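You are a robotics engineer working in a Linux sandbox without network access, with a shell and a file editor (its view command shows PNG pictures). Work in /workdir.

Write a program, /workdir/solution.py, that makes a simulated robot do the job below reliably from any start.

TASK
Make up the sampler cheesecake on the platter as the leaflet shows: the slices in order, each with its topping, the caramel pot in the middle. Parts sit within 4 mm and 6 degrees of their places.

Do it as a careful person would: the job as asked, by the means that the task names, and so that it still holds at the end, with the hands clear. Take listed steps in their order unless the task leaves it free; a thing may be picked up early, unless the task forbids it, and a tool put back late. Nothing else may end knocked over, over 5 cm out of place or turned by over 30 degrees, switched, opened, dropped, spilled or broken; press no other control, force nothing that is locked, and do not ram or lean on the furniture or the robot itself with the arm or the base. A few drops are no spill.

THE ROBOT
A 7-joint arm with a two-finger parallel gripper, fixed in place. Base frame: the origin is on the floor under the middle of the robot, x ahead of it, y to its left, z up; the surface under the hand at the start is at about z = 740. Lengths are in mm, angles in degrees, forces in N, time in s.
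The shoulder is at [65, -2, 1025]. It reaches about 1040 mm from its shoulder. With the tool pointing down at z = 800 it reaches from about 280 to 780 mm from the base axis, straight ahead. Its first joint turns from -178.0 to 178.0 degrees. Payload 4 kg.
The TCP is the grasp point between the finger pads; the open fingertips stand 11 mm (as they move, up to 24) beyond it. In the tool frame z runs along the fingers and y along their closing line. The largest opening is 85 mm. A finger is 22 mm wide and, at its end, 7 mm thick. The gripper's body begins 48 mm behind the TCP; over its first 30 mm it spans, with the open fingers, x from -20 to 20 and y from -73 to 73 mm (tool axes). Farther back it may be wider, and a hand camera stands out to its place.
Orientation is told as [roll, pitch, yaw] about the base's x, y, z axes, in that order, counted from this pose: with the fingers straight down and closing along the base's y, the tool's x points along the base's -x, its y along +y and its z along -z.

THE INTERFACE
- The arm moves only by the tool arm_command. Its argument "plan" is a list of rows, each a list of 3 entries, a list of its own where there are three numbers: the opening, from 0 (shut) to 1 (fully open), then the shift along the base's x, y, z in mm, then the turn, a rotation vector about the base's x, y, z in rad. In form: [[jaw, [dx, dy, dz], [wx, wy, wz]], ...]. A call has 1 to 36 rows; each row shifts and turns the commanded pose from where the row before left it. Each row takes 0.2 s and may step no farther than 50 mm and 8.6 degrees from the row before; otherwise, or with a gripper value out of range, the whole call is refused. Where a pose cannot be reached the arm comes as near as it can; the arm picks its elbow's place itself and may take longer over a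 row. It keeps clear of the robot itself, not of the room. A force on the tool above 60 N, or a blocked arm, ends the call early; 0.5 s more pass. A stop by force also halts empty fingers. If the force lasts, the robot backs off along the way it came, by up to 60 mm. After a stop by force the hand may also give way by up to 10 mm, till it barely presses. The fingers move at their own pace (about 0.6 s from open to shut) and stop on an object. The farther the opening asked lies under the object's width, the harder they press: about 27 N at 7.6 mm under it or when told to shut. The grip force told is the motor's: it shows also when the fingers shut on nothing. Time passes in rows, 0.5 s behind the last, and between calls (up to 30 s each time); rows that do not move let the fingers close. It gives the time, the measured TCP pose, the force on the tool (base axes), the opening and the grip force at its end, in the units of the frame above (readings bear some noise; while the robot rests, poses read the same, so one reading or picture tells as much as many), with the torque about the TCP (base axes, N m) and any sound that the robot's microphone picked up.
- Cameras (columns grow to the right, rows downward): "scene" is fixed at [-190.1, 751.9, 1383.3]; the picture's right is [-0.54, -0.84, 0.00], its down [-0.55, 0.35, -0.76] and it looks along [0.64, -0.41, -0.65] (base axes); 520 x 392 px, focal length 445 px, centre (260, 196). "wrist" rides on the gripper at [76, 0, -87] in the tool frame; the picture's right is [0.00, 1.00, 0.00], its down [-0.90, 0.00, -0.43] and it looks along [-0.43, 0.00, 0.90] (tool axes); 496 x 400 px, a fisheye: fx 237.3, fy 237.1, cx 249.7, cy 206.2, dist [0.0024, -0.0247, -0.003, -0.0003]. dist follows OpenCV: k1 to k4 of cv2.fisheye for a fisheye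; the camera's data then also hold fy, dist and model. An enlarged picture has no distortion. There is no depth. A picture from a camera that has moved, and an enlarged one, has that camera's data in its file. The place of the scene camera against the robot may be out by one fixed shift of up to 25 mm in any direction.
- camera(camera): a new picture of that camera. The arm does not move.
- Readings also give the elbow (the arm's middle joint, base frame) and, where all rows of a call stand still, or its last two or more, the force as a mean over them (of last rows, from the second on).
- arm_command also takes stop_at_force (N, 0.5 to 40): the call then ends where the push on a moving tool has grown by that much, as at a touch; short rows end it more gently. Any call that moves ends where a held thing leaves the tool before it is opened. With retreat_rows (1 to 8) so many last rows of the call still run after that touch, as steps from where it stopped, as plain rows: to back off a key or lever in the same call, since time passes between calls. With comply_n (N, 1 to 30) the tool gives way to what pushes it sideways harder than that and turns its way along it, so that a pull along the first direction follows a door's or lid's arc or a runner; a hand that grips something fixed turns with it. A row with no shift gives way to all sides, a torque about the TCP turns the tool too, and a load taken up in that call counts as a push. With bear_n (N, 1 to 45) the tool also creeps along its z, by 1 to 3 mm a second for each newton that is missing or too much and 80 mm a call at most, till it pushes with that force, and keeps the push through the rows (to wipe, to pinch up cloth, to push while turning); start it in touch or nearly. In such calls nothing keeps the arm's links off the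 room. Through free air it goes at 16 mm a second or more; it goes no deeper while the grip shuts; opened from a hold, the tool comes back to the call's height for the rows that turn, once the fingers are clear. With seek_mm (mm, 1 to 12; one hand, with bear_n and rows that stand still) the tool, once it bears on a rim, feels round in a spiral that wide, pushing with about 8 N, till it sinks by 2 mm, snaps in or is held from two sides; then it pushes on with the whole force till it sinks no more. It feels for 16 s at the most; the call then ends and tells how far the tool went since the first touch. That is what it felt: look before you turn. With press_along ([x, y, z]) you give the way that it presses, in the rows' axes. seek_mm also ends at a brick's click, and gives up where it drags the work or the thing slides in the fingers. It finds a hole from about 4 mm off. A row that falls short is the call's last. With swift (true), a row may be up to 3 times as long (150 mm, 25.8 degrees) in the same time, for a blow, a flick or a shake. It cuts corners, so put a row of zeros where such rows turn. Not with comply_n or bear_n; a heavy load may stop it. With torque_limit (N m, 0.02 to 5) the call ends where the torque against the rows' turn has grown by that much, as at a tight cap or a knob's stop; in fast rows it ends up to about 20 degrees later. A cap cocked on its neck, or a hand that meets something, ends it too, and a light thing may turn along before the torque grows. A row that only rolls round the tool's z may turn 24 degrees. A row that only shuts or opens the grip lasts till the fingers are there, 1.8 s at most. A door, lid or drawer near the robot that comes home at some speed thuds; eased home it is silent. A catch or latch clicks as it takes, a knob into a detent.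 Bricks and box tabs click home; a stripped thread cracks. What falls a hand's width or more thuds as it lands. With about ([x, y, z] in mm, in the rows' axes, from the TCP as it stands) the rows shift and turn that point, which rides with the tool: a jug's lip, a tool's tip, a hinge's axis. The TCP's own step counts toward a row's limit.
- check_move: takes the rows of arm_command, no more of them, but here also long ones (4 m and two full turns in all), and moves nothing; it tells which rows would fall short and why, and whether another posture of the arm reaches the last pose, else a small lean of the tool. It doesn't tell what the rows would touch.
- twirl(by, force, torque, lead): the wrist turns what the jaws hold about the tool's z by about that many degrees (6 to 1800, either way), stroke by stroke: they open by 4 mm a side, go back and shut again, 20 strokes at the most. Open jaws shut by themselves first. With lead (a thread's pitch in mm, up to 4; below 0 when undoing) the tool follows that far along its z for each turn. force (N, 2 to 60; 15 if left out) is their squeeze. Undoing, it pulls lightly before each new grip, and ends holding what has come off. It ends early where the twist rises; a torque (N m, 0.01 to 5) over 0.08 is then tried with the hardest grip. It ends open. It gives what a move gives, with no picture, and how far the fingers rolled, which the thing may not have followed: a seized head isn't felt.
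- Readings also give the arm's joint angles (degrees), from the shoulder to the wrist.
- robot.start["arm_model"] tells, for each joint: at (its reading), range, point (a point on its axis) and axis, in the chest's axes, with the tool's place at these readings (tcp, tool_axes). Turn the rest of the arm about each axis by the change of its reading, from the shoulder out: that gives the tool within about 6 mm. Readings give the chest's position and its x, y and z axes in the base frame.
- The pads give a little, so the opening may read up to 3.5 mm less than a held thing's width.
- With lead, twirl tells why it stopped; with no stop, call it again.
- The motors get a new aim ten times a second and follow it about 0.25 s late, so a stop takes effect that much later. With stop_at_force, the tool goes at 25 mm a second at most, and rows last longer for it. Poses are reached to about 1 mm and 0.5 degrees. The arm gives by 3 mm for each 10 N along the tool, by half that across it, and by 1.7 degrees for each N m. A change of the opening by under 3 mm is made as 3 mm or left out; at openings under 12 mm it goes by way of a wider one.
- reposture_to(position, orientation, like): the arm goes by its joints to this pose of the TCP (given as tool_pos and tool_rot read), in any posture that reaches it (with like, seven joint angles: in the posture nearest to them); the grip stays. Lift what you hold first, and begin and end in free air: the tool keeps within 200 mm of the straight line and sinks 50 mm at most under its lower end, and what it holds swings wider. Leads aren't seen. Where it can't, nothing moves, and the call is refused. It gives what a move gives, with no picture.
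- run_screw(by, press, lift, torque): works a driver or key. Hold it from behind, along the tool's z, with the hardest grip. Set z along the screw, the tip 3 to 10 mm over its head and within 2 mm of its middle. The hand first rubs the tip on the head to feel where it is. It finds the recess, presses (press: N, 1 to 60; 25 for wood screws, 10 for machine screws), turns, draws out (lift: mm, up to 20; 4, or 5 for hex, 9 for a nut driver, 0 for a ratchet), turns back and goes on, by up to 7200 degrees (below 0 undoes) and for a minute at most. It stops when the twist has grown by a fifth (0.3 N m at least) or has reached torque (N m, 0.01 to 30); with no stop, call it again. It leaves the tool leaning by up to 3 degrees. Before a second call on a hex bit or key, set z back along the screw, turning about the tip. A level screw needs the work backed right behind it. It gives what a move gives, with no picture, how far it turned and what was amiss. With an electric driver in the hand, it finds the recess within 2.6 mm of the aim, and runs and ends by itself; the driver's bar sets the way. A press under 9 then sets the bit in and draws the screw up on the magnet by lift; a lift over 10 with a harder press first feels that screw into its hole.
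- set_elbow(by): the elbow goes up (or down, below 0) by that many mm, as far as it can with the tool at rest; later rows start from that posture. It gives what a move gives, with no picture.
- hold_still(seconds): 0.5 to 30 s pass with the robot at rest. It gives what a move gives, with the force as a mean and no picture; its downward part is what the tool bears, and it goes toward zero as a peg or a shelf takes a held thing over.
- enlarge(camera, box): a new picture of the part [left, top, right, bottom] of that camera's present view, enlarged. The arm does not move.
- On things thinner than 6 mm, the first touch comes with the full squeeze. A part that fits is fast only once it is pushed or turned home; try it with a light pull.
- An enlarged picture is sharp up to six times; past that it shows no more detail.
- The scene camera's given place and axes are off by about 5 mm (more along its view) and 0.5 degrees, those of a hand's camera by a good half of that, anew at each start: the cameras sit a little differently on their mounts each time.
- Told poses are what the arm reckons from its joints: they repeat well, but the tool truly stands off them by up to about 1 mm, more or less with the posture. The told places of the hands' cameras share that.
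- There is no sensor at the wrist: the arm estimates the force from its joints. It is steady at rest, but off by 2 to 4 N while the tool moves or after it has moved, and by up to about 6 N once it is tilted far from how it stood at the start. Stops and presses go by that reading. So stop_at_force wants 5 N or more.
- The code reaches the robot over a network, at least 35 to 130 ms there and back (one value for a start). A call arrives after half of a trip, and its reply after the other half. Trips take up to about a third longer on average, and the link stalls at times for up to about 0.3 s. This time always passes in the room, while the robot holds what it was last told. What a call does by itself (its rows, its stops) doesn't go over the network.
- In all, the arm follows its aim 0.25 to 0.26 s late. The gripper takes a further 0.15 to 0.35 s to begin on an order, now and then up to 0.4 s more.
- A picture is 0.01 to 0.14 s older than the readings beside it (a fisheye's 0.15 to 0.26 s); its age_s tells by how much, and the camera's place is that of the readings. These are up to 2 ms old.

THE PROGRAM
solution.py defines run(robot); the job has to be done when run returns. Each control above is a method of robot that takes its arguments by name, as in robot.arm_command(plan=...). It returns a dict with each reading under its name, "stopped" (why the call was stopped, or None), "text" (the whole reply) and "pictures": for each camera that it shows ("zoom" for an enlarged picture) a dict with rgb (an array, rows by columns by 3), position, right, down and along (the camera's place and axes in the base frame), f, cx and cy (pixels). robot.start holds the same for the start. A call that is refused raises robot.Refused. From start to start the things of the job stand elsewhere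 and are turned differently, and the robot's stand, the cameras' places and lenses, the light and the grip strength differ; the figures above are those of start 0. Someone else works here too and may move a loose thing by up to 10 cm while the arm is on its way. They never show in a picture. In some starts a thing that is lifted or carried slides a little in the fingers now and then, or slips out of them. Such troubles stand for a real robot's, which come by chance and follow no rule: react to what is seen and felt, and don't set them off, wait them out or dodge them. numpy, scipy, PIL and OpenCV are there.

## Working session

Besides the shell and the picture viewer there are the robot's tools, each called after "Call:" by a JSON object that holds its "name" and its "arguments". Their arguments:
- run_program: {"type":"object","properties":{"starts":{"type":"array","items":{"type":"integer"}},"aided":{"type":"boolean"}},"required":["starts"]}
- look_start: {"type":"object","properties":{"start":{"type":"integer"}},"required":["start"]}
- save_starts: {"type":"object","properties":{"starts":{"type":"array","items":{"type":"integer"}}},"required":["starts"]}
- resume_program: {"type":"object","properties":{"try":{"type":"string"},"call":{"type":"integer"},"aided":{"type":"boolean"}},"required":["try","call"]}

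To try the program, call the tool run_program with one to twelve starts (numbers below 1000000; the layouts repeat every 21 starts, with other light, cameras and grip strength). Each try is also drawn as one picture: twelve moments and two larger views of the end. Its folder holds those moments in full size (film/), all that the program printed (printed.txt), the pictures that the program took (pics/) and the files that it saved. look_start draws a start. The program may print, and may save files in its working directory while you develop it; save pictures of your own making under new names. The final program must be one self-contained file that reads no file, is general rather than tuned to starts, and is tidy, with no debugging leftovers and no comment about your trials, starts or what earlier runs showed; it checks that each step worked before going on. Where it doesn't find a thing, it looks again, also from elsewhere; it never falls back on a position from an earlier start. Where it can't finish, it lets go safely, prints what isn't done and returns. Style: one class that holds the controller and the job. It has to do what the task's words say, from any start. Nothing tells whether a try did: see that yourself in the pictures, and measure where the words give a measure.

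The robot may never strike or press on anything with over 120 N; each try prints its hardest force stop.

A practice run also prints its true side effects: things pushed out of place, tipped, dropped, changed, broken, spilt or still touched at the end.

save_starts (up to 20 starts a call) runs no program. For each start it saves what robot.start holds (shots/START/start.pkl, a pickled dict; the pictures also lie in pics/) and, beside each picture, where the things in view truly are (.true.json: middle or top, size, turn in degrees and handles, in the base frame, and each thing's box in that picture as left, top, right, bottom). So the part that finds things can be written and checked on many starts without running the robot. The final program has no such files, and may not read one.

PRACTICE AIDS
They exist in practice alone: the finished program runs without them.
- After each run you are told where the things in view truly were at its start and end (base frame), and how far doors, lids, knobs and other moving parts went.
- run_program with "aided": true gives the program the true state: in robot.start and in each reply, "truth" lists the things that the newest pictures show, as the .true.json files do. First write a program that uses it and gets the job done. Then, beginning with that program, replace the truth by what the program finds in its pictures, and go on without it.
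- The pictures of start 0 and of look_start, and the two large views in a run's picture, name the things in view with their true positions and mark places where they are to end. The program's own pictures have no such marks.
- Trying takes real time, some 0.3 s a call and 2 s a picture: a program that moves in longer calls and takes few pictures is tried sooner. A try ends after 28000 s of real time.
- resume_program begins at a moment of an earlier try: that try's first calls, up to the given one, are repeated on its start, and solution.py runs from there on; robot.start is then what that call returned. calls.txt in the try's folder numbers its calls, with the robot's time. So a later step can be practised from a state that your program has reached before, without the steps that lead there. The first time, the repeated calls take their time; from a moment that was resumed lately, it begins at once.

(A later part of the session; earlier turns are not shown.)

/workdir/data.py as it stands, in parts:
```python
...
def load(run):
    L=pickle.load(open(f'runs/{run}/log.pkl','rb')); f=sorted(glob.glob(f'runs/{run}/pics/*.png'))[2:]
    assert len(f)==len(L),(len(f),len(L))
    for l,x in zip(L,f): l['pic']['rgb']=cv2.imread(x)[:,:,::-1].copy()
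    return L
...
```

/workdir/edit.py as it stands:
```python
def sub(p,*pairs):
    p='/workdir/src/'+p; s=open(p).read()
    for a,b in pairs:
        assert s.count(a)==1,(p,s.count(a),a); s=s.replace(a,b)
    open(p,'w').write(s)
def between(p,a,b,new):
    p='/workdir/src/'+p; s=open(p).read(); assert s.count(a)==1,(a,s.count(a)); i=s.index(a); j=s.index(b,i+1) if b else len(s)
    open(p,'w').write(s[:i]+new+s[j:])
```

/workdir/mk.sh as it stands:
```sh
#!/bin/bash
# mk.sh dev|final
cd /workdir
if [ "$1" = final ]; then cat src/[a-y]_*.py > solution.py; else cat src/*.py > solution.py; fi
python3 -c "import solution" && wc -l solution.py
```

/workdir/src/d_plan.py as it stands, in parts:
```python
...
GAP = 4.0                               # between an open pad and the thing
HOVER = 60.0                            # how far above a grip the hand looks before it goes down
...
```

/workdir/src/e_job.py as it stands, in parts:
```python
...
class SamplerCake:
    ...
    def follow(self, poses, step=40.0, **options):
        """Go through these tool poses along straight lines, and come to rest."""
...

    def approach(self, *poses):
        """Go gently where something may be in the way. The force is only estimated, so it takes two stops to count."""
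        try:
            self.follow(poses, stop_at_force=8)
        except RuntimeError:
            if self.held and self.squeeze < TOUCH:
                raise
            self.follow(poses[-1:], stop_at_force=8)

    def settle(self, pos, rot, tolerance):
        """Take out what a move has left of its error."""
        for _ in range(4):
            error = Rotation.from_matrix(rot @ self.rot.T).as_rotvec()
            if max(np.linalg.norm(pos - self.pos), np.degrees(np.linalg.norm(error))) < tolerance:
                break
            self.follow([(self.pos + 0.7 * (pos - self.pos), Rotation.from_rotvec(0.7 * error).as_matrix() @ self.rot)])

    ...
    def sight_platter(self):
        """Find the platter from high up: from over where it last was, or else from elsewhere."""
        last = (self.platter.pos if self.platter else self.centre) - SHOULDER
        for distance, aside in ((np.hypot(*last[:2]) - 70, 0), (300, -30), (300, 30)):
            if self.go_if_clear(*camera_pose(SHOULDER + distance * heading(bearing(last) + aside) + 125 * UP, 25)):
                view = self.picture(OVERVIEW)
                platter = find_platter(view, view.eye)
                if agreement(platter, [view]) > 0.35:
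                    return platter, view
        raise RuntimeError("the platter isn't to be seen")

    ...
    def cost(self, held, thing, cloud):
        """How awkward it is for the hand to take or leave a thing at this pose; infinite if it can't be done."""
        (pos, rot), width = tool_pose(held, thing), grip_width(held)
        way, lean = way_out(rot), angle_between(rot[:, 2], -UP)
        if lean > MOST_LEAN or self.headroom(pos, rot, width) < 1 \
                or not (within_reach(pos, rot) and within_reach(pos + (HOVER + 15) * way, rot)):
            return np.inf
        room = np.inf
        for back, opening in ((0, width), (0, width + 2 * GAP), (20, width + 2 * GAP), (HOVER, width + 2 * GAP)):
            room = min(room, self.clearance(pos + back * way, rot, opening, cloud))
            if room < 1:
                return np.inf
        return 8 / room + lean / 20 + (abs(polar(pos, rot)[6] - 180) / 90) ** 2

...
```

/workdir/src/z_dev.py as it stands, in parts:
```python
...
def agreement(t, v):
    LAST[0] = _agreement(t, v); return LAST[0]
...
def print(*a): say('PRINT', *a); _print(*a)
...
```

```bash
cd /workdir && cat src/a_geo.py; cat t73.py; cat edit.py; cat chk.py
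```

```text
"""Make up the sampler cheesecake: find the parts with the hand camera and set them on the platter.

Lengths are in mm, angles in degrees. A thing is a namespace with a kind, a flavour and a pose (pos, rot),
whose origin is the middle of its foot; a slice's x axis runs from its narrow end to its round end.
"""
from contextlib import suppress
from functools import lru_cache
from itertools import chain, combinations, islice, product
from types import SimpleNamespace

import cv2
import numpy as np
from scipy import ndimage
from scipy.linalg import block_diag
from scipy.spatial.transform import Rotation

# The leaflet: flavours counter-clockwise (twice round), and the toppings in the order in which they go on.
FLAVOURS = ("strawberry", "lemon", "chocolate", "blackberry")
TOPPINGS = {"chocolate": "truffle", "strawberry": "strawberry", "blackberry": "blackberry", "lemon": "meringue"}

TABLE_Z = 740.0
BOARD_HEIGHT = 10.0
PLATTER_RADIUS, RIM_RADIUS, RIM_HEIGHT, FLOOR_HEIGHT = 96.0, 84.0, 17.0, 12.0
SLICE_MIDDLE = 55.0                     # from the cake's centre to a slice's origin
SLICE_HEIGHT, CRUST_HEIGHT = 34.5, 8.0
RING_SEAT = np.array([5.0, 0.0, 35.8])  # where the topping stands in a slice's cream ring
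RING_RADIUS, RING_TUBE, RING_HEIGHT = 14.0, 3.0, 38.3
POT_WALL, CARAMEL_HEIGHT = 3.0, 42.5
PLATTER_LEVELS = FLOOR_HEIGHT + np.array([0, RING_SEAT[2], CARAMEL_HEIGHT])
PROFILES = {                            # (height, radius) of the round things
    "platter": ((0, 88), (RIM_HEIGHT, PLATTER_RADIUS)),
    "pot": ((0, 26), (4, 27.5), (27, 27.5), (50, 27.5)),
    "truffle": ((0, 8), (3, 10.1), (11, 10.5), (16.3, 9.1), (20, 5.2), (21.3, 0.5)),
    "blackberry": ((0, 7.5), (3, 10), (11, 10.5), (16, 9.5), (20, 7), (23, 3)),
    "strawberry": ((0, 8), (3, 10.1), (11, 10.5), (19, 8.3), (25, 4.5), (27, 0.5)),
    "meringue": ((0, 9), (3, 10.5), (11, 10.4), (15, 9), (19, 6), (26, 0.5)),
}
ROUGHNESS = {"meringue": 1.1, "blackberry": 0.8}  # how far their outlines stray from these profiles

UP = np.array([0.0, 0.0, 1.0])
TOOL_DOWN = np.diag([-1.0, 1.0, -1.0])
SHOULDER = np.array([60.0, 0.0, 1025.0])
UPPER_ARM, FOREARM, WRIST_TO_TCP = 420.8, 314.4, 309.5
FULL_OPENING = 85.0
CAMERA_PLACE = np.array([76.0, 0.0, -87.0])
CAMERA_AXES = np.array([[0, 1, 0], [-0.9018, 0, -0.4322], [-0.4322, 0, 0.9018]])


# ---------------------------------------------------------------- geometry

def unit(v):
    return v / np.maximum(np.linalg.norm(v, axis=-1, keepdims=True), 1e-9)


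def turn(axis, degrees):
    return Rotation.from_rotvec(np.radians(degrees) * unit(np.asarray(axis, float))).as_matrix()


def heading(degrees):
    return np.array([np.cos(np.radians(degrees)), np.sin(np.radians(degrees)), 0.0])


def bearing(v):
    return np.degrees(np.arctan2(v[1], v[0]))


def wrap(degrees, period=360.0):
    return (degrees + period / 2) % period - period / 2


def angle_between(a, b):
    return np.degrees(np.arccos(np.clip(unit(a) @ unit(b), -1, 1)))


def swing(a, b):
    """The least rotation that takes direction a to direction b."""
    return turn(np.cross(a, b), angle_between(a, b))


def level_distance(a, b):
    return np.linalg.norm((a - b)[..., :2], axis=-1)


def circle(radius, height, count):
    a = np.linspace(0, 2 * np.pi, count, endpoint=False)
    return np.c_[radius * np.cos(a), radius * np.sin(a), np.full(count, height)]


def make_thing(kind, flavour, pos, rot=np.eye(3)):
    return SimpleNamespace(kind=kind, flavour=flavour, pos=np.array(pos, float), rot=np.array(rot, float))


def posed(thing, pos, rot):
    return make_thing(thing.kind, thing.flavour, pos, rot)


def placed(thing, points):
    """Points of a thing's own frame, in the frame that it stands in."""
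    return points @ thing.rot.T + thing.pos


def tilt(thing):
    return angle_between(thing.rot[:, 2], UP)


def is_topping(thing):
    return thing.kind in TOPPINGS.values()


def alike(a, b):
    return (a.kind, a.flavour) == (b.kind, b.flavour)


def name(thing):
    return thing.kind if is_topping(thing) or not thing.flavour else f"{thing.flavour} {thing.kind}"


@lru_cache
def slice_plan():
    """The corners of a slice's foot, counter-clockwise."""
    arc = [80 * heading(a) for a in np.linspace(-21.25, 21.25, 7)]
    return np.array([[30, -10.6, 0], *arc, [30, 10.6, 0]]) - [SLICE_MIDDLE, 0, 0]


@lru_cache
def mesh(kind):
    """Points on a thing's surface, dense enough to stand for it when clearances are checked."""
    if kind == "slice":
        plan = slice_plan()
        rim = np.vstack([np.linspace(a, b, int(np.linalg.norm(b - a) / 5) + 1, endpoint=False)
                         for a, b in zip(plan, np.roll(plan, -1, 0))])
        walls = [rim + z * UP for z in np.linspace(0, SLICE_HEIGHT, 5)]
        ring = circle(RING_RADIUS + 1, RING_HEIGHT + RING_TUBE, 16) + RING_SEAT * [1, 1, 0]
        return np.vstack([*walls, ring, 0.8 * rim[::2] + SLICE_HEIGHT * UP])
    return np.vstack([circle(r, z, 72 if r > 50 else 24) for z, r in PROFILES[kind]])


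def middle(thing):
    points = mesh(thing.kind)
    return placed(thing, (points.min(0) + points.max(0)) / 2)


def lowest(thing):
    return placed(thing, mesh(thing.kind))[:, 2].min()


def radius(thing):
    return np.linalg.norm(placed(thing, mesh(thing.kind)) - middle(thing), axis=1).max()


def overlap(a, b):
    return np.linalg.norm(middle(a) - middle(b)) < 0.75 * (radius(a) + radius(b))


def fingertip(opening):
    """How far the fingertips stand beyond the TCP; they swing on a four-bar link."""
    return np.sqrt(57.5 ** 2 - (opening / 2 - 5.5) ** 2) - 33


def hand_boxes(opening):
    """Boxes (low corner, high corner) in the tool frame that enclose pads, links, body, camera and wrist."""
    tip, half = fingertip(opening), opening / 2
    finger = np.array([[[-11, half, tip - 38], [11, half + 7, tip]],
                       [[-8, half, tip - 38], [8, half + 14, tip - 9]],
                       [[-14, half, tip - 60], [14, half + 22, tip - 36]],
                       [[-20, half - 3, -78], [20, max(half + 32, 64), tip - 54]]])
    other = np.sort(finger * [1, -1, 1], axis=1)
    rest = [[[-20, -45, -78], [20, 45, -48]],
            [[-48, -48, -360], [48, 48, -78]],
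            [[40, -48, -150], [100, 48, -78]]]
    return np.concatenate([finger, other, rest])


def box_corners(boxes):
    return np.stack([boxes[:, [i, j, k], [0, 1, 2]] for i, j, k in product((0, 1), repeat=3)], axis=1)


def within_reach(pos, rot, slack=0.0):
    """Whether the arm, with its elbow up, holds this tool pose with some room (less the slack) left in every joint."""
    x, _, z = rot.T
    arm = pos - WRIST_TO_TCP * z - SHOULDER
    span, out = np.linalg.norm(arm), np.hypot(*arm[:2])
    if not 290 - 5 * slack < span < 724 + slack or out < 130 - 2 * slack:
        return False
    side = unit(np.cross(arm, UP))
    bend = np.degrees(np.arccos((FOREARM ** 2 + span ** 2 - UPPER_ARM ** 2) / (2 * FOREARM * span)))
    forearm = turn(side, -bend) @ unit(arm)
    flex = np.cross(z, forearm)
    roll = angle_between(np.cross(flex, z), x)
    return 12 - slack < angle_between(forearm, z) < 112 + slack and angle_between(flex, side) < 100 + 2 * slack \
        and roll < 158 + slack
from dev import *
import re
rows=[]
for d in sorted(glob.glob('runs/02[4-9]*')+glob.glob('runs/03[12]*')):
    try: L=pickle.load(open(d+'/log.pkl','rb'))
    except Exception: continue
    stops=[int(re.search(r' p(\d+)',e)[1])-1 for e in open(d+'/events.txt') if 'STOP' in e and 'force on' in e]
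    for i,l in enumerate(L):
        if not l['tag'].endswith('seat_shift') or l['held'].kind!='slice' or not l['seated']: continue
        h=l['held']; R=l['R']; way=way_out(R); c=carried(h,l['p'],R); P=l['platter']
        k=np.round((bearing(c.pos-P.pos)-bearing(P.rot[:,0]))/45); rot=P.rot@turn(UP,45*k); seat=posed(h,P.pos+12.3*UP+55*rot[:,0],rot)
        pitch=tilt(c)
        p,R2=(l['p']-60*way,R) if pitch>2.5 else tool_pose(h,seat)
        dense=[]
        for t in l['seated']:
            pl=slice_plan(); rim=np.vstack([np.linspace(a,b,int(np.linalg.norm(b-a))+1) for a,b in zip(pl,np.roll(pl,-1,0))]); dense.append(placed(t,np.vstack([rim+z*UP for z in np.arange(34.5,5,-1.5)])))
        def gap(cloud,backs):
            B=hand_boxes(grip_width(h)); g=[]
            for b in backs:
                near=(cloud-p-b*way)@R2; o=np.maximum(np.maximum(B[:,:1]-near,near-B[:,1:]),0); g.append((np.linalg.norm(o,axis=2).min(1)-BOX_MARGINS).min())
            return min(g)
        coarse=np.vstack([placed(t,mesh('slice')) for t in l['seated']])
        rows.append((gap(coarse,[0]),gap(np.vstack(dense),[0,4,8,12,16,20]),i in stops,len(l['seated']),angle_between(h.rot[:,2],-UP),pitch,d[5:],i))
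R=np.array([r[:6] for r in rows]); print(len(R)); print(np.percentile(R[:,:2],[0,1,5,10,25,50],axis=0).T)
for r in sorted(rows,key=lambda r:r[1])[:22]+[r for r in rows if r[2]]: print(np.round(r[:6],1),*r[6:])
def sub(p,*pairs):
    p='/workdir/src/'+p; s=open(p).read()
    for a,b in pairs:
        assert s.count(a)==1,(p,s.count(a),a); s=s.replace(a,b)
    open(p,'w').write(s)
def between(p,a,b,new):
    p='/workdir/src/'+p; s=open(p).read(); assert s.count(a)==1,(a,s.count(a)); i=s.index(a); j=s.index(b,i+1) if b else len(s)
    open(p,'w').write(s[:i]+new+s[j:])
# chk.py RUNPREFIX : end state against the logged truth, plus notable events
from dev import *
import re
for d in sorted(glob.glob(f'runs/{sys.argv[1]}*')):
    try: L=pickle.load(open(d+'/log.pkl','rb')); S=pickle.load(open(d+'/state.pkl','rb'))
    except Exception as e: print(d,'no log'); continue
    ev=open(d+'/events.txt').read().split('\n'); end=[e for e in ev if 'made up' in e or 'Not in place' in e]
    p0=int(re.search(r' p(\d+)',end[0])[1]) if end else len(L)
    T=[t for l in L[p0-3:] for t in l['truth'] or []]
    worst=[0,0,0]; seen=set(); bad=[]
    P=[t for t in T if 'platter' in t['name']]
    if P and S["platter"]:
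        P=P[-1]; J=SimpleNamespace(); spin=bearing(S['platter'].rot[:,0]); spin=spin+wrap(P['yaw']-spin,45)
        for t in T:
            n=t['name']; c=np.array(t['centre'],float)
            if 'platter' in n or 'board' in n or 'cloth' in n or 'leaflet' in n: continue
            if 'pot' in n: e=level_distance(c,np.array(P['centre'],float)); k=0; a=0
            else:
                fl=n.split()[0] if 'slice' in n else [f for f,x in TOPPINGS.items() if x==n][0]
                r=55 if 'slice' in n else 60
                e,k=min((level_distance(c,np.array(P['centre'],float)+r*heading(spin+45*k)),k) for k in range(FLAVOURS.index(fl),8,4))
                a=abs(wrap(t['yaw']-spin-45*k)) if 'slice' in n else 0
            seen.add((n,k)); w=[e,a,t.get('tilt') or 0]; worst=np.maximum(worst,w)
            if e>3 or a>4 or w[2]>3: bad.append((n,k,round(e,1),round(a,1),w[2]))
    tr=[eval(l) for l in open(d+'/trace.txt')]
    spikes=[(t[0],t[6],t[7]) for t in tr if t[7]>6.9 and not 53.7<t[6]<55.5]
    notes=[re.sub(r'^\[\d+ p\d+ ','[',e)[:70].replace('PRINT Looking again, as the ','') for e in ev if 'Looking again' in e or 'NOT SEATED' in e or 'SOUND' in e]
    print(d[5:],'OK' if end and 'made up' in end[0] and not bad else 'FAIL',len(seen),np.round(worst,1),sorted(set(bad))[:3],'aside',sum('ASIDE' in e for e in ev),'spikes',spikes[:3],'; '.join(notes)[:330])
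```

```bash
cd /workdir && ls runs | tail -30; cat runs/030_start305*/printed.txt; grep -n -i "stop" runs/030_start305*/calls.txt | head; grep -h "STOP" runs/0[23]*/events.txt | head -20; grep -l "STOP" runs/0[23]*/events.txt; cat src/z_dev.py
```

```text
029_start207
029_start208
029_start209
029_start210
029_start211
029_start212
030_start300
030_start301
030_start302
030_start303
030_start304
030_start305
030_start306
030_start307
030_start308
030_start309
030_start310
030_start311
031_start301
031_start302
031_start305
031_start309
032_start301
032_start302
032_start309
032_start400
032_start401
032_start402
032_start403
032_start404
Looking again, as the arm stopped: stopped in row 3: the force on the tool changed by as much as was asked; the commanded pose now lies on the row's line, as far along as the tool got.
The cheesecake is made up.
[345 p133 t606] STOP stopped in row 2: the held thing left the tool; the commanded pose is now the measured one [0.5, -0.2, -0.4] 58.5 0.1
[507 p165 t896] STOP stopped in row 2: the held thing left the tool; the commanded pose is now the measured one [-2.2, 0.3, 0.3] 28.3 1.0
[517 p178 t922] STOP stopped in row 2: the held thing left the tool; the commanded pose is now the measured one [-0.6, 0.9, 1.9] 20.3 2.5
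[507 p177 t898] STOP stopped in row 2: the held thing left the tool; the commanded pose is now the measured one [0.7, 1.6, 0.3] 22.3 0.1
[549 p184 t976] STOP stopped in row 2: the held thing left the tool; the commanded pose is now the measured one [-0.2, -0.2, -1.8] 18.0 2.7
[623 p203 t1116] STOP stopped in row 2: the held thing left the tool; the commanded pose is now the measured one [2.0, 0.7, -0.3] 20.0 6.9
[158 p69 t280] STOP stopped in row 2: the held thing left the tool; the commanded pose is now the measured one [0.8, 0.2, 0.6] 49.6 2.4
[174 p74 t306] STOP stopped in row 2: the held thing left the tool; the commanded pose is now the measured one [-0.3, 0.7, 0.9] 51.4 0.1
[196 p79 t340] STOP stopped in row 2: the held thing left the tool; the commanded pose is now the measured one [0.4, -1.4, 0.5] 49.6 3.3
[255 p94 t444] STOP stopped in row 2: the held thing left the tool; the commanded pose is now the measured one [0.6, 0.3, 0.9] 49.6 3.2
[337 p121 t581] STOP stopped in row 2: the held thing left the tool; the commanded pose is now the measured one [2.0, -0.2, 0.8] 49.2 4.3
[369 p131 t643] STOP stopped in row 2: the held thing left the tool; the commanded pose is now the measured one [1.0, 0.0, 0.7] 22.9 2.8
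[442 p151 t765] STOP stopped in row 2: the held thing left the tool; the commanded pose is now the measured one [0.2, -0.9, 1.8] 19.2 0.8
[197 p80 t347] STOP stopped in row 2: the held thing left the tool; the commanded pose is now the measured one [-1.8, 0.2, 0.4] 50.0 2.5
[320 p110 t556] STOP stopped in row 4: the held thing left the tool; the commanded pose is now the measured one [0.1, 0.2, -0.6] 51.2 0.1
[578 p200 t1004] STOP stopped in row 1: the held thing left the tool; the commanded pose is now the measured one [-0.5, 1.1, 1.1] 18.5 2.7
[173 p69 t280] STOP stopped in row 8: the held thing left the tool; the commanded pose is now the measured one [-3.0, 0.8, -1.0] 49.6 2.7
[360 p159 t772] STOP stopped in row 3: the force on the tool changed by as much as was asked; the commanded pose now lies on the row's line, as far along as the tool got [-0.9, -0.2, 3.2] 49.1 6.5
[162 p69 t286] STOP stopped in row 2: the held thing left the tool; the commanded pose is now the measured one [1.2, 0.6, 0.1] 52.0 0.0
[166 p69 t292] STOP stopped in row 2: the held thing left the tool; the commanded pose is now the measured one [1.0, 0.4, 0.1] 49.6 4.1
runs/022_start0/events.txt
runs/023_start10/events.txt
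runs/023_start11/events.txt
runs/023_start12/events.txt
runs/023_start22/events.txt
runs/023_start24/events.txt
runs/023_start34/events.txt
runs/023_start37/events.txt
runs/023_start7/events.txt
runs/024_start2/events.txt
runs/024_start24/events.txt
runs/024_start6/events.txt
runs/024_start8/events.txt
runs/024_start9/events.txt
runs/025_start14/events.txt
runs/025_start19/events.txt
runs/025_start20/events.txt
runs/025_start26/events.txt
runs/027_start108/events.txt
runs/028_start120/events.txt
runs/029_start202/events.txt
runs/029_start208/events.txt
runs/029_start209/events.txt
runs/031_start301/events.txt
runs/032_start301/events.txt
runs/032_start401/events.txt

# ---- development only
import pickle, time, traceback
np.set_printoptions(precision=1, suppress=True, linewidth=200)
LOG, TRUTH, EVENTS, TRACE = [], [], [], []
class Spy:
    def __init__(s, robot): s.r = robot; s.start = robot.start; s.Refused = robot.Refused; s.last = robot.start; s.n = 0
    def __getattr__(s, k):
        def call(**a):
            r = getattr(s.r, k)(**a); s.n += 1
            if 'tool_pos' in r: s.last = r
            if k == 'enlarge':
                J = JOB[0]; p = r['pictures']['zoom']
                LOG.append(dict(n=s.n, tag='/'.join(f.name for f in traceback.extract_stack()[-7:-1] if f.name not in ('w', 'picture', 'look_at', '<listcomp>', 'run', 'make_up')), pic={a: b for a, b in p.items() if a != 'rgb'}, p=J.pos, R=J.rot, w=J.width, held=J.held, white=J.white, mount=J.mount, truth=r.get('truth'), t=s.last['time'], platter=J.platter, loose=list(J.loose), seated=J.seated()))
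                for t in r.get('truth') or []: TRUTH.append(t)
            if k == 'arm_command': TRACE.append((s.n, r['time'], r['tool_pos'], r['tool_rot'], r['joint angles'], r['contact_force'], r['width'], r['grip_force'], len(a['plan'])))
            if 'reach' in r.get('text', '') and len(a.get('plan', [])) > 2: say('TEXT', r['text'][r['text'].index('reach') - 30:][:160].replace('\n', ' | '))
            if r.get('sound'): say('SOUND', r['sound'])
            if r.get('stopped'): say('STOP', r['stopped'], r.get('contact_force'), r.get('width'), r.get('grip_force'))
            return r
        return call
JOB = []
def say(*a):
    J = JOB[0]; EVENTS.append(' '.join(map(str, (f"[{J.robot.n} p{len(LOG)} t{J.robot.last['time']:.0f}]",) + a)))
def vs_truth(th):
    if not th or not LOG or not LOG[-1]['truth']: return ''
    T = [t for t in LOG[-1]['truth'] if 'board' not in t['name'] and 'cloth' not in t['name'] and (th.kind in t['name'] if th.kind in ('slice', 'pot', 'platter') else th.kind == t['name'])]
    if not T: return 'no truth'
    t = min(T, key=lambda t: np.linalg.norm(middle(th) - t['centre']))
    return f"d={middle(th) - t['centre']} tilt {tilt(th):.0f}/{t.get('tilt')} " + (f"dyaw {wrap(bearing(th.rot[:, 0]) - t['yaw'], 45 if th.kind == 'platter' else 360):.1f}" if th.kind in ('slice', 'platter') else '')
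def hook(nm, after):
    f = getattr(SamplerCake, nm)
    def w(s, *a, **k):
        try: r = f(s, *a, **k)
        except (RuntimeError, ValueError, IndexError) as e:
            say(nm, 'RAISED', e, '' if isinstance(e, RuntimeError) else traceback.format_exc()); raise
        after(s, r, *a); return r
    setattr(SamplerCake, nm, w)
_agreement, LAST = agreement, [0]
def agreement(t, v):
    LAST[0] = _agreement(t, v); return LAST[0]
hook('calibrate_camera', lambda s, r: say('calibrated', s.platter.pos, s.mount[:3], np.degrees(s.mount[3:]), vs_truth(s.platter)))
hook('locate_platter', lambda s, r: say('platter', s.platter.pos, vs_truth(s.platter)))
hook('search_cake', lambda s, r, v: say('searched cake', len(s.loose)))
hook('survey', lambda s, r, *a: say('survey', len(s.loose), f'right {bearing(s.table.right):.1f} wall {s.table.wall - s.centre @ s.table.right:.0f}'))
hook('inspect', lambda s, r, g: say('inspect', name(g), g.pos, r and f'tilt {tilt(r):.0f} z {lowest(r):.1f}', f'{LAST[0]:.2f}', vs_truth(r)))
hook('confirm', lambda s, r, t, v: say('   confirm', name(t), (r.pos - t.pos)[:2], f'{wrap(bearing(r.rot[:, 0]) - bearing(t.rot[:, 0])):.1f} a={LAST[0]:.2f}', vs_truth(r)))
hook('choose_hold', lambda s, r, t, sl: say('hold', name(t), r and (f'slant {angle_between(r.rot[:, 2], -UP):.0f} pos {r.pos} polar {polar(*tool_pose(r, t))[[0, 6]]} lean {angle_between(tool_pose(r, t)[1][:, 2], -UP):.0f}')))
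hook('choose_goal', lambda s, r, sl: say('   goal', 'seat' if r[1] else f'ASIDE {r[0].pos} tilt {tilt(r[0]):.0f}', f'polar {polar(*tool_pose(s.held, r[0]))[[0, 6]]} lean {angle_between(tool_pose(s.held, r[0])[1][:, 2], -UP):.0f}'))
hook('grip', lambda s, r, o: say('   grip', f'{grip_width(o):.1f}', GRIPLOG[-9:]) or GRIPLOG.clear())
hook('go_if_clear', lambda s, r, p, R: r or say('NO WAY', p))
hook('shows', lambda s, r, t, v: r or say('   not shown', name(t), len(v), f'{LAST[0]:.2f}'))
hook('check_landing', lambda s, r, *a: None)
hook('has_slid', lambda s, r: say('   in hand', 'SLID' * r, f'a={LAST[0]:.2f}', s.width, s.squeeze, vs_truth(carried(s.held, s.pos, s.rot))))
GRIPLOG = []
hook('set_opening', lambda s, r, o: GRIPLOG.append(f'{o:.1f}:{s.width}/{s.squeeze}') if not s.held and traceback.extract_stack()[-3].name == 'grip' and traceback.extract_stack()[-3].line.endswith('(opening)') else None)
MOST_ROUNDS = 10; EXTRA = False
hook('check_seated', lambda s, r, sl, *a: say('   NOT SEATED') if not sl.thing else say('   SEATED', name(sl), f'a={LAST[0]:.2f}', vs_truth(sl.thing), (sl.thing.pos - s.seat(sl).pos) @ s.seat(sl).rot, f'{wrap(bearing(sl.thing.rot[:, 0]) - bearing(s.seat(sl).rot[:, 0])):.1f}' * (sl.kind == 'slice')))
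_print = print
def print(*a): say('PRINT', *a); _print(*a)
def run(robot):
    J = SamplerCake(Spy(robot)); JOB.append(J); t0 = time.time()
    try:
        J.make_up()
        for t in J.seated():
            if is_topping(t) and EXTRA: J.inspect(t)
        J.back_off(950)
    finally:
        pickle.dump(LOG, open('log.pkl', 'wb')); pickle.dump({k: v for k, v in vars(J).items() if k != 'robot'}, open('state.pkl', 'wb'))
        open('trace.txt', 'w').write('\n'.join(map(str, TRACE)))
        open('events.txt', 'w').write('\n'.join(EVENTS) + '\n')
        print(f'seated {len(J.seated())} pictures {len(LOG)} real {time.time() - t0:.0f}s cpu {time.process_time():.0f}s')
```

```bash
cd /workdir && grep -H "force on the tool" runs/0[23]*/events.txt | sed 's/the force on the tool changed.*got//' | cut -c1-200; for f in runs/031_start305 runs/032_start301; do echo $f; grep -B6 -A6 "force on the tool" $f/events.txt | cut -c1-190; done; head -5 runs/030_start305/calls.txt | cut -c1-200; grep -n "reposture\|set_elbow" runs/030_start305/calls.txt | cut -c1-100
```

```text
runs/023_start37/events.txt:[360 p159 t772] STOP stopped in row 3:  [-0.9, -0.2, 3.2] 49.1 6.5
runs/023_start37/events.txt:[360 p159 t772] PRINT Looking again, as the arm stopped: stopped in row 3: .
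runs/025_start14/events.txt:[244 p95 t460] STOP stopped in row 4:  [-3.7, 0.6, -1.5] 49.5 2.1
runs/025_start14/events.txt:[244 p95 t460] PRINT Looking again, as the arm stopped: stopped in row 4: .
runs/031_start301/events.txt:[280 p104 t497] STOP stopped in row 4:  [-2.6, 0.5, 0.8] 49.6 2.2
runs/031_start301/events.txt:[280 p104 t497] PRINT Looking again, as the arm stopped: stopped in row 4: .
runs/031_start301/events.txt:[319 p119 t564] STOP stopped in row 4:  [-2.5, 0.1, 0.7] 49.6 2.2
runs/031_start301/events.txt:[319 p119 t564] PRINT Looking again, as the arm stopped: stopped in row 4: .
runs/032_start301/events.txt:[270 p104 t482] STOP stopped in row 4:  [-3.2, -1.0, 2.5] 49.6 2.4
runs/032_start301/events.txt:[271 p104 t483] STOP stopped in row 2:  [-2.7, -1.0, 2.5] 49.6 2.8
runs/032_start301/events.txt:[271 p104 t483] PRINT Looking again, as the arm stopped: stopped in row 2: .
runs/031_start305
runs/032_start301
[261 p101 t468]    grip 50.0 ['48.7:49.6/2.3']
[262 p101 t469]    goal seat polar [588.5  92.3] lean 30
[266 p102 t477]    in hand SLID a=0.73 49.6 2.4 d=[-0.6  0.7 -0.9] tilt 2/0 dyaw -0.4
[266 p102 t477]    goal seat polar [588.5  92.3] lean 32
[268 p103 t478]    in hand  a=0.71 49.6 1.9 d=[-0.8  0.2 -1.2] tilt 0/2 dyaw 0.3
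[269 p104 t478]    confirm platter [0.2 0.2] 0.0 a=0.79 d=[ 0.7 -0.8  0.5] tilt 0/0 dyaw 0.5
[270 p104 t482] STOP stopped in row 4: the force on the tool changed by as much as was asked; the commanded pose now lies on the row's line, as far along as the tool got [-3.2, -1.0, 2.5] 49
[271 p104 t483] STOP stopped in row 2: the force on the tool changed by as much as was asked; the commanded pose now lies on the row's line, as far along as the tool got [-2.7, -1.0, 2.5] 49
[271 p104 t483] PRINT Looking again, as the arm stopped: stopped in row 2: the force on the tool changed by as much as was asked; the commanded pose now lies on the row's line, as far along 
[280 p108 t498] platter [476.4 334.2 740. ] d=[ 0.4 -0.8  0.5] tilt 0/0 dyaw 0.5
[280 p108 t498]    SEATED strawberry slice a=0.69 d=[-0.5 -0.8 -0.4] tilt 0/0 dyaw -0.1 [ 1.1 -0.   0. ] -0.6
[280 p108 t498]    SEATED strawberry slice a=0.73 d=[-0.5 -0.5 -0.4] tilt 0/0 dyaw 0.4 [-0.4  0.9  0. ] -0.1
[280 p108 t498]    SEATED lemon slice a=0.69 d=[-0.4 -0.5 -0.4] tilt 0/0 dyaw 0.2 [ 0.3 -0.4  0. ] 0.7
[280 p108 t498]    SEATED lemon slice a=0.70 d=[-0.4 -0.6 -0.4] tilt 0/0 dyaw -1.3 [-0.2  0.1  0. ] -0.8
[304 p117 t529] survey 12 right -45.0 wall 491
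1 1.4 s arm_command
2 9.2 s reposture_to
3 10.4 s arm_command
4 12.8 s arm_command
5 12.8 s enlarge
2:2 9.2 s reposture_to
23:23 46.0 s set_elbow
27:27 51.8 s set_elbow
31:31 62.0 s set_elbow
35:35 66.3 s set_elbow
105:105 202.8 s set_elbow
117:117 225.2 s set_elbow
133:133 252.3 s set_elbow
210:210 392.3 s set_elbow
249:249 473.1 s set_elbow
327:327 603.4 s set_elbow
374:374 691.1 s set_elbow
382:382 706.7 s set_elbow
458:458 852.4 s set_elbow
469:469 872.0 s set_elbow
530:530 980.8 s set_elbow
```

```bash
cd /workdir && awk '{printf "%s%s ", substr($4,1,1), ($1%20==0?"("$1")":"")}' runs/030_start305/calls.txt | tr -d ' ' | fold -w 200; echo; ls runs/030_start305 runs/030_start305/pics | head -20; python3 t73.py | tail -30
```

```text
araaeaeaeaeaeaeaeaea(20)easaeasaeasaeasaeaea(40)eaeaeaeaeaeaeaeaeaea(60)eaeaeaeaeaeaeaeaeaea(80)eaeaeaeaeaeaeaeaeaea(100)eaeasaeaeaeaeaeasaea(120)eaeaeaeaeaeasaeaeaea(140)eaeaeaeaeaeaeaeaeaea(160)eaea
aaaaeeaaaaeaeaaa(180)aeaeaeaeaeaeaeaeaeae(200)aeaeaeaeasaeaeaeaeaa(220)aeeaaaaaaaeaeaeaaaaa(240)eeaaaaeasaeaeaaaeaee(260)aaaaeaeaeaaaaaaeaeea(280)aaaaeaeaeaaaeeaaaaaa(300)aaeaeaeaaaeaeeaaaaea(320)eaea
aasaeeaaaaeaeaea(340)aaaeeaaaaaeaeaeaaaee(360)aaaaaeaeaeaaasaeaaaa(380)asaeaeaeaeaeaaaaaeea(400)aaaeaeaeaaaeeaaaaeae(420)aeaaaeeaaaaeaeaeaaae(440)eaaaaeaeaeaaaaaaasae(460)aaaaaaeasaeaeaeaeaaa(480)aaee
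aaaaaaeaeaeaaaee(500)aaaaeaeaeaaaaaeeaaaa(520)aaeaaeaeasaeaea
runs/030_start305:
calls.txt
film
film.png
pics
printed.txt
solution.py

runs/030_start305/pics:
000_scene.json
000_scene.png
000_wrist.json
000_wrist.png
006_zoom.json
006_zoom.png
009_zoom.json
009_zoom.png
011_zoom.json
011_zoom.png
014_zoom.json
384
[[1.05 1.13 1.66 1.91 2.49 3.1 ]
 [0.   0.   1.44 1.88 2.48 3.08]]
[ 1.4  0.   1.   4.  35.9  0.3] 025_start14 94
[ 1.6  0.   0.   4.  35.9  0.2] 025_start14 109
[ 1.4  0.   0.   4.  34.2  4.9] 028_start112 133
[ 1.1  0.   0.   4.  35.9  0.1] 029_start203 94
[ 1.5  0.   1.   4.  32.   0.2] 031_start301 103
[ 1.   0.   1.   4.  32.2  0.2] 032_start301 103
[ 1.8  0.1  1.   4.  32.   0.1] 031_start301 118
[ 1.1  0.2  0.   4.  36.   7.1] 028_start114 127
[ 2.2  0.5  0.   4.  32.   0.1] 031_start301 133
[ 1.6  0.6  0.   4.  34.2  5.1] 028_start112 151
[ 1.8  0.8  0.   4.  36.1  7. ] 027_start114 96
[1.1 1.1 0.  6.  0.3 0.4] 032_start403 106
[1.1 1.1 0.  6.  5.8 0.4] 032_start404 104
[1.1 1.1 0.  6.  9.6 2.9] 031_start305 106
[1.3 1.3 0.  7.  0.4 0. ] 029_start212 109
[1.3 1.3 0.  3.  0.3 2.9] 028_start114 122
[1.4 1.3 0.  6.  0.2 0.2] 027_start108 104
[1.4 1.4 0.  6.  6.1 0.1] 025_start26 104
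[1.9 1.4 0.  6.  9.9 2.8] 027_start116 106
[1.7 1.4 0.  6.  6.2 0.3] 027_start110 103
[1.4 1.4 0.  2.  0.2 0.1] 032_start400 86
[1.5 1.5 0.  6.  0.1 0.2] 032_start402 105
[ 1.4  0.   1.   4.  35.9  0.3] 025_start14 94
[ 1.5  0.   1.   4.  32.   0.2] 031_start301 103
[ 1.8  0.1  1.   4.  32.   0.1] 031_start301 118
[ 1.   0.   1.   4.  32.2  0.2] 032_start301 103
```

```bash
cd /workdir && sed -n 160,186p runs/030_start305/calls.txt; ls runs/030_start305/pics | grep png | awk -F_ '$1>160 && $1<200' | tr '\n' ' '; grep -n "hold\|SEATED\|inspect strawberry slice" runs/031_start305/events.txt | head -12 | cut -c1-200
```

```text
160 305.3 s arm_command
161 305.4 s enlarge
162 309.0 s arm_command
163 309.1 s enlarge
164 310.4 s arm_command
165 311.8 s arm_command
166 313.0 s arm_command
167 315.0 s arm_command
168 320.2 s arm_command
169 320.4 s enlarge
170 320.6 s enlarge
171 324.0 s arm_command
172 325.1 s arm_command
173 326.5 s arm_command
174 328.3 s arm_command
175 328.4 s enlarge
176 333.8 s arm_command
177 333.9 s enlarge
178 336.8 s arm_command
179 338.0 s arm_command
180 339.7 s arm_command
181 343.3 s arm_command
182 343.4 s enlarge
183 346.3 s arm_command
184 346.4 s enlarge
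185 349.0 s arm_command
186 349.1 s enlarge
161_zoom.png 163_zoom.png 165_zoom.png 168_zoom.png 170_zoom.png 172_zoom.png 174_zoom.png 177_zoom.png 179_zoom.png 181_zoom.png 183_zoom.png 185_zoom.png 188_zoom.png 190_zoom.png 192_zoom.png 199_zoom.png 4:[69 p29 t126] inspect strawberry slice [319.3 577.  749.9] tilt 0 z 750.0 0.72 d=[-0.4  0.5 -0.3] tilt 0/0 dyaw 0.1
5:[75 p32 t137] inspect strawberry slice [355.6 504.6 750.4] tilt 0 z 750.0 0.73 d=[-0.3  0.8 -0.3] tilt 0/0 dyaw 0.2
20:[159 p71 t281] hold strawberry slice slant 6 pos [ 2.4  0.  34. ] polar [631.2 339.3] lean 6
27:[181 p76 t323]    SEATED strawberry slice a=0.68 d=[ 0.3  0.7 -0.4] tilt 0/0 dyaw -0.3 [-0.6 -0.2  0. ] 0.2
28:[181 p76 t323] hold strawberry slice slant 0 pos [ 0.  -0.  34.1] polar [585.  256.6] lean 0
35:[197 p81 t350]    SEATED strawberry slice a=0.64 d=[ 0.4  1.1 -0.4] tilt 0/0 dyaw -0.8 [0.9 0.1 0. ] -0.3
36:[197 p81 t350] hold lemon slice slant 0 pos [ 0.   0.  34.1] polar [650.4  90.6] lean 0
43:[215 p86 t382]    SEATED lemon slice a=0.66 d=[-0.3  1.3 -0.4] tilt 0/0 dyaw -0.4 [-0.1  0.8  0. ] 0.1
44:[215 p86 t382] hold lemon slice slant 0 pos [ 0.  -0.  34.1] polar [487.7 231.2] lean 0
51:[231 p91 t409]    SEATED lemon slice a=0.78 d=[-0.6  0.9 -0.4] tilt 0/0 dyaw 0.0 [-0.8 -0.4  0. ] 0.5
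52:[231 p91 t409] hold chocolate slice slant 6 pos [ 2.6 -0.  34. ] polar [709.1 161.7] lean 6
59:[248 p96 t436]    SEATED chocolate slice a=0.79 d=[ 0.7  0.4 -0.4] tilt 0/0 dyaw 0.5 [-0.6 -0.3  0. ] 0.0
```

```bash
cd /workdir && python3 - <<'E'
import cv2,json,numpy as np
d='runs/030_start305/pics/'
ims=[]
for n in (177,179,181,183):
    im=cv2.imread(d+f'{n}_zoom.png'); j=json.load(open(d+f'{n}_zoom.json')); print(n,im.shape,{k:(np.round(v,2).tolist() if not isinstance(v,str) else v) for k,v in j.items()})
    ims.append(cv2.resize(im,(400,400)))
cv2.imwrite('/tmp/v.png',np.hstack(ims))
E
sed -n 20,35p runs/031_start305/events.txt | cut -c1-200
```

```text
177 (496, 496, 3) {'position': [652.5, 386.9, 980.0], 'right': [0.55, -0.84, 0.0], 'down': [-0.67, -0.43, 0.61], 'along': [-0.5, -0.33, -0.8], 'f': 1050.3, 'cx': -282.9, 'cy': 558.2, 'age_s': 0.18}
179 (496, 496, 3) {'position': [525.3, 330.5, 977.9], 'right': [0.58, -0.81, -0.01], 'down': [-0.79, -0.56, 0.24], 'along': [-0.2, -0.13, -0.97], 'f': 743.3, 'cx': -318.2, 'cy': 648.7, 'age_s': 0.16}
181 (496, 496, 3) {'position': [691.3, 118.5, 978.7], 'right': [0.18, -0.98, 0.0], 'down': [-0.89, -0.16, 0.43], 'along': [-0.42, -0.08, -0.9], 'f': 826.6, 'cx': 849.9, 'cy': 549.1, 'age_s': 0.18}
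183 (496, 496, 3) {'position': [614.6, 94.2, 966.9], 'right': [0.17, -0.99, 0.0], 'down': [-0.78, -0.13, 0.61], 'along': [-0.6, -0.1, -0.79], 'f': 1428.0, 'cx': 252.3, 'cy': 362.3, 'age_s': 0.19}
[159 p71 t281] hold strawberry slice slant 6 pos [ 2.4  0.  34. ] polar [631.2 339.3] lean 6
[163 p72 t295]    confirm strawberry slice [0.1 0.2] -0.0 a=0.70 d=[-0.3  0.7 -0.3] tilt 0/0 dyaw 0.0
[165 p73 t298]    confirm strawberry slice [-0.  -0.6] 0.1 a=0.72 d=[-0.3  0.1 -0.3] tilt 0/0 dyaw 0.1
[168 p73 t302]    grip 50.0 ['48.7:49.7/1.2', '48.7:49.7/3.4']
[169 p73 t304]    goal seat polar [631.7 188.9] lean 6
[173 p74 t313]    in hand  a=0.73 49.7 2.5 d=[0.6 0.5 0.2] tilt 0/0 dyaw -0.1
[174 p75 t313]    confirm platter [ 0.1 -0.1] 0.0 a=0.72 d=[-0.3  0.9  0.5] tilt 0/0 dyaw -0.5
[181 p76 t323]    SEATED strawberry slice a=0.68 d=[ 0.3  0.7 -0.4] tilt 0/0 dyaw -0.3 [-0.6 -0.2  0. ] 0.2
[181 p76 t323] hold strawberry slice slant 0 pos [ 0.  -0.  34.1] polar [585.  256.6] lean 0
[183 p77 t329]    confirm strawberry slice [-0.3  0. ] -0.1 a=0.74 d=[-0.6  0.8 -0.3] tilt 0/0 dyaw 0.1
[185 p78 t332]    confirm strawberry slice [-0.3  0.1] -0.2 a=0.72 d=[-0.9  0.9 -0.3] tilt 0/0 dyaw -0.1
[188 p78 t336]    grip 50.0 ['48.7:50.0/1.8', '48.7:49.7/2.7']
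[189 p78 t338]    goal seat polar [622.9 179.2] lean 0
[191 p79 t342]    in hand  a=0.73 49.7 2.8 d=[-0.2  1.1 -0.4] tilt 0/0 dyaw -0.3
[192 p80 t342]    confirm platter [-0.3  0. ] 0.0 a=0.75 d=[-0.7  0.9  0.5] tilt 0/0 dyaw -0.5
[197 p81 t350]    SEATED strawberry slice a=0.64 d=[ 0.4  1.1 -0.4] tilt 0/0 dyaw -0.8 [0.9 0.1 0. ] -0.3
```

View /tmp/v.png

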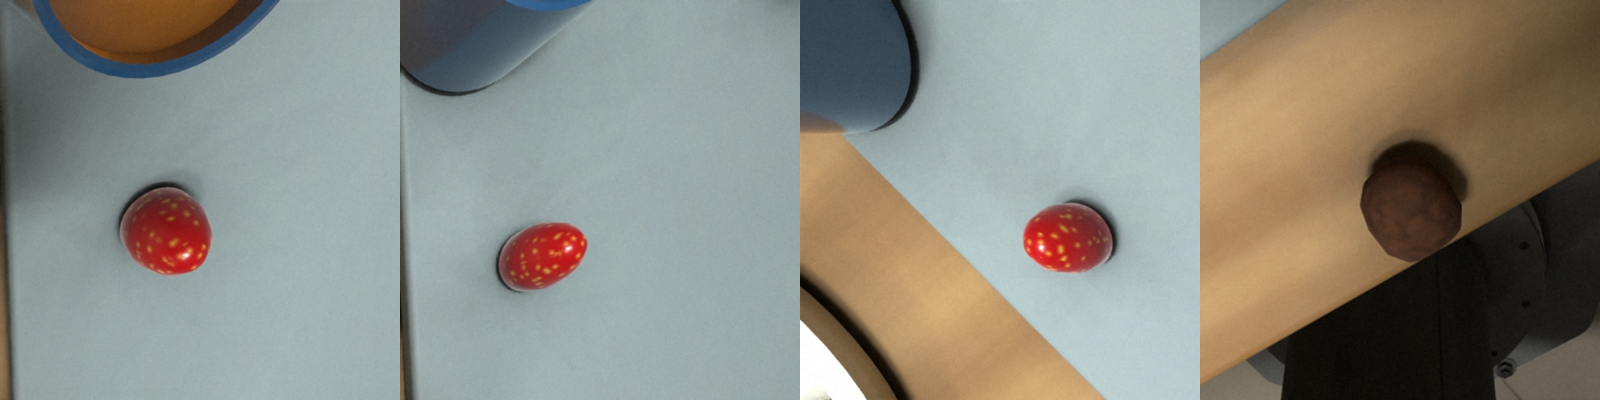

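```bash
cd /workdir && python3 - <<'E'
import cv2,json,numpy as np,glob
d='runs/030_start305/'
calls=[l.split() for l in open(d+'calls.txt')]
en=[int(c[0]) for c in calls if c[3]=='enlarge']
P=sorted(glob.glob(d+'pics/*_zoom.png'),key=lambda p:int(p.split('/')[-1].split('_')[0]))
print(len(en),len(P))
ims=[]
for n in (175,177,182):
    p=P[en.index(n)]; im=cv2.imread(p); j=json.load(open(p[:-3]+'json')); print(n,p,im.shape,j['position'],j['along'],j['right'])
    ims.append(cv2.resize(im,(450,450)))
cv2.imwrite('/tmp/v.png',np.hstack(ims))
E
```

```text
192 192
175 runs/030_start305/pics/206_zoom.png (496, 496, 3) [619.5, 427.7, 935.4] [-0.2967, -0.2988, -0.907] [0.7122, -0.7019, -0.0017]
177 runs/030_start305/pics/208_zoom.png (496, 496, 3) [372.6, 630.8, 931.5] [-0.3001, -0.307, -0.9031] [0.7121, -0.7021, 0.002]
182 runs/030_start305/pics/213_zoom.png (496, 496, 3) [475.9, 366.3, 1150.4] [-0.0074, -0.0026, -1.0] [0.6597, -0.7515, -0.003]
```

View /tmp/v.png

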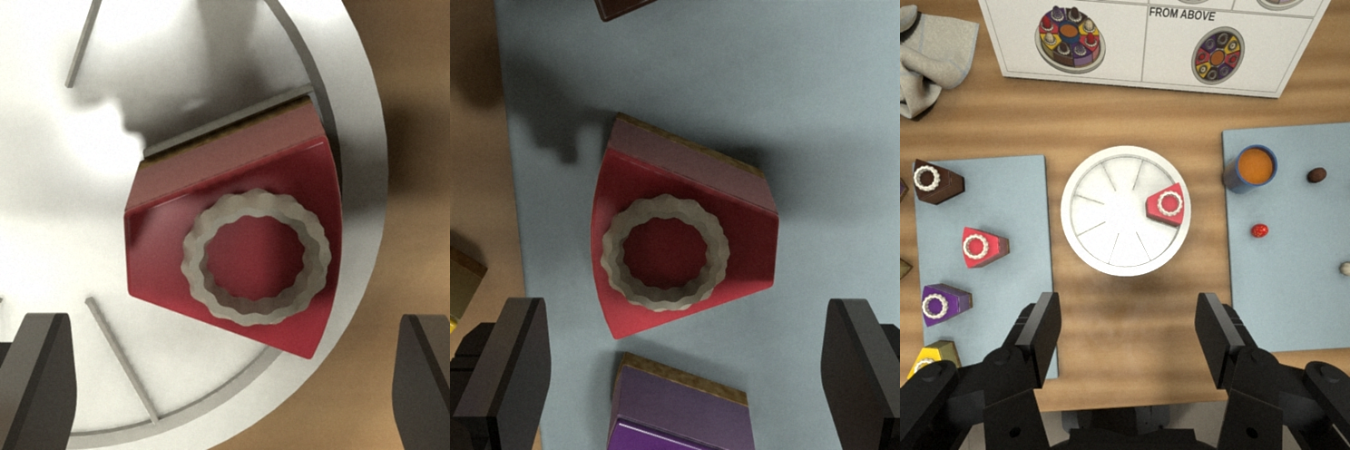

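```bash
cd /workdir && cp -r src src_bak5 && python3 - <<'E'
from edit import *
between('e_job.py','    def approach(self','    def settle(self','''    def approach(self, *poses):
        """Go gently where something may be in the way, and stop at a touch."""
        self.follow(poses, stop_at_force=8)

''')
sub('e_job.py',
("""        for back, opening in ((0, width), (0, width + 2 * GAP), (20, width + 2 * GAP), (HOVER, width + 2 * GAP)):
""","""        for back, opening in [*product((0, 7, 14, 21), (width + 2 * GAP, width)), (HOVER, width + 2 * GAP)]:
"""),
("if agreement(platter, [view]) > 0.35:","if agreement(platter, [view]) > 0.28:"))
E
./mk.sh dev; cat dev.py | head -30; ls t*.py | tr '\n' ' '
```

```text
1548 solution.py
import sys,pickle,glob,time
sys.path.insert(0,'/workdir')
import numpy as np
np.set_printoptions(precision=2,suppress=True,linewidth=170)
for f in sorted(glob.glob('/workdir/src/[a-y]_*.py')): exec(compile(open(f).read(),f,'exec'))
from montage import mont
from data import load,RUNS
def rgb_of(v,g=.7):
    im=np.exp(v.log); return np.ascontiguousarray((255*np.clip(im/np.percentile(im,99.5),0,1)**g).astype('u1')[:,:,::-1])
def draw(v,things,col=(0,255,0),mask=True,g=.7):
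    im=rgb_of(v,g)
    if mask:
        cs,_=cv2.findContours(1-v.clear,cv2.RETR_LIST,cv2.CHAIN_APPROX_NONE); cv2.drawContours(im,cs,-1,(255,128,0),1)
    for t in things:
        for u in project(v,edges(t,v.eye)[0]):
            if abs(u).max()<2000: cv2.circle(im,(int(u[0]*16),int(u[1]*16)),14,col,-1,cv2.LINE_AA,4)
    return im
def oldview(l,mount=np.zeros(6),white=np.zeros(3)):
    v=mounted(make_view(l['pic'],l['p']+l['R']@CAMERA_PLACE,white),mount)
    for c in box_corners(hand_boxes(l['w'])[:9]): blank_out(v,c@l['R'].T+l['p'])
    return v
import os
def rload(run):
    run=sorted(glob.glob(f'runs/{run}*'))[0]
    L=pickle.load(open(f'{run}/log.pkl','rb')); f=sorted(glob.glob(f'{run}/pics/*zoom*.png'),key=lambda x:int(os.path.basename(x).split('_')[0]))
    assert len(f)==len(L),(len(f),len(L))
    for l,x in zip(L,f): l['file']=x
    return L
def rview(l,mount=None,show_load=False):
    pic=dict(l['pic'],rgb=cv2.imread(l['file'])[:,:,::-1].copy())
t1.py t10.py t11.py t12.py t13.py t14.py t15.py t16.py t17.py t18.py t19.py t2.py t20.py t21.py t22.py t23.py t24.py t25.py t26.py t27.py t28.py t3.py t30.py t31.py t32.py t33.py t34.py t35.py t36.py t37.py t38.py t39.py t4.py t40.py t41.py t42.py t43.py t44.py t45.py t46.py t47.py t48.py t49.py t5.py t50.py t51.py t52.py t53.py t54.py t6.py t60.py t61.py t62.py t63.py t64.py t65.py t66.py t67.py t68.py t69.py t7.py t70.py t71.py t72.py t73.py t8.py t9.py tm.py tr.py 
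```

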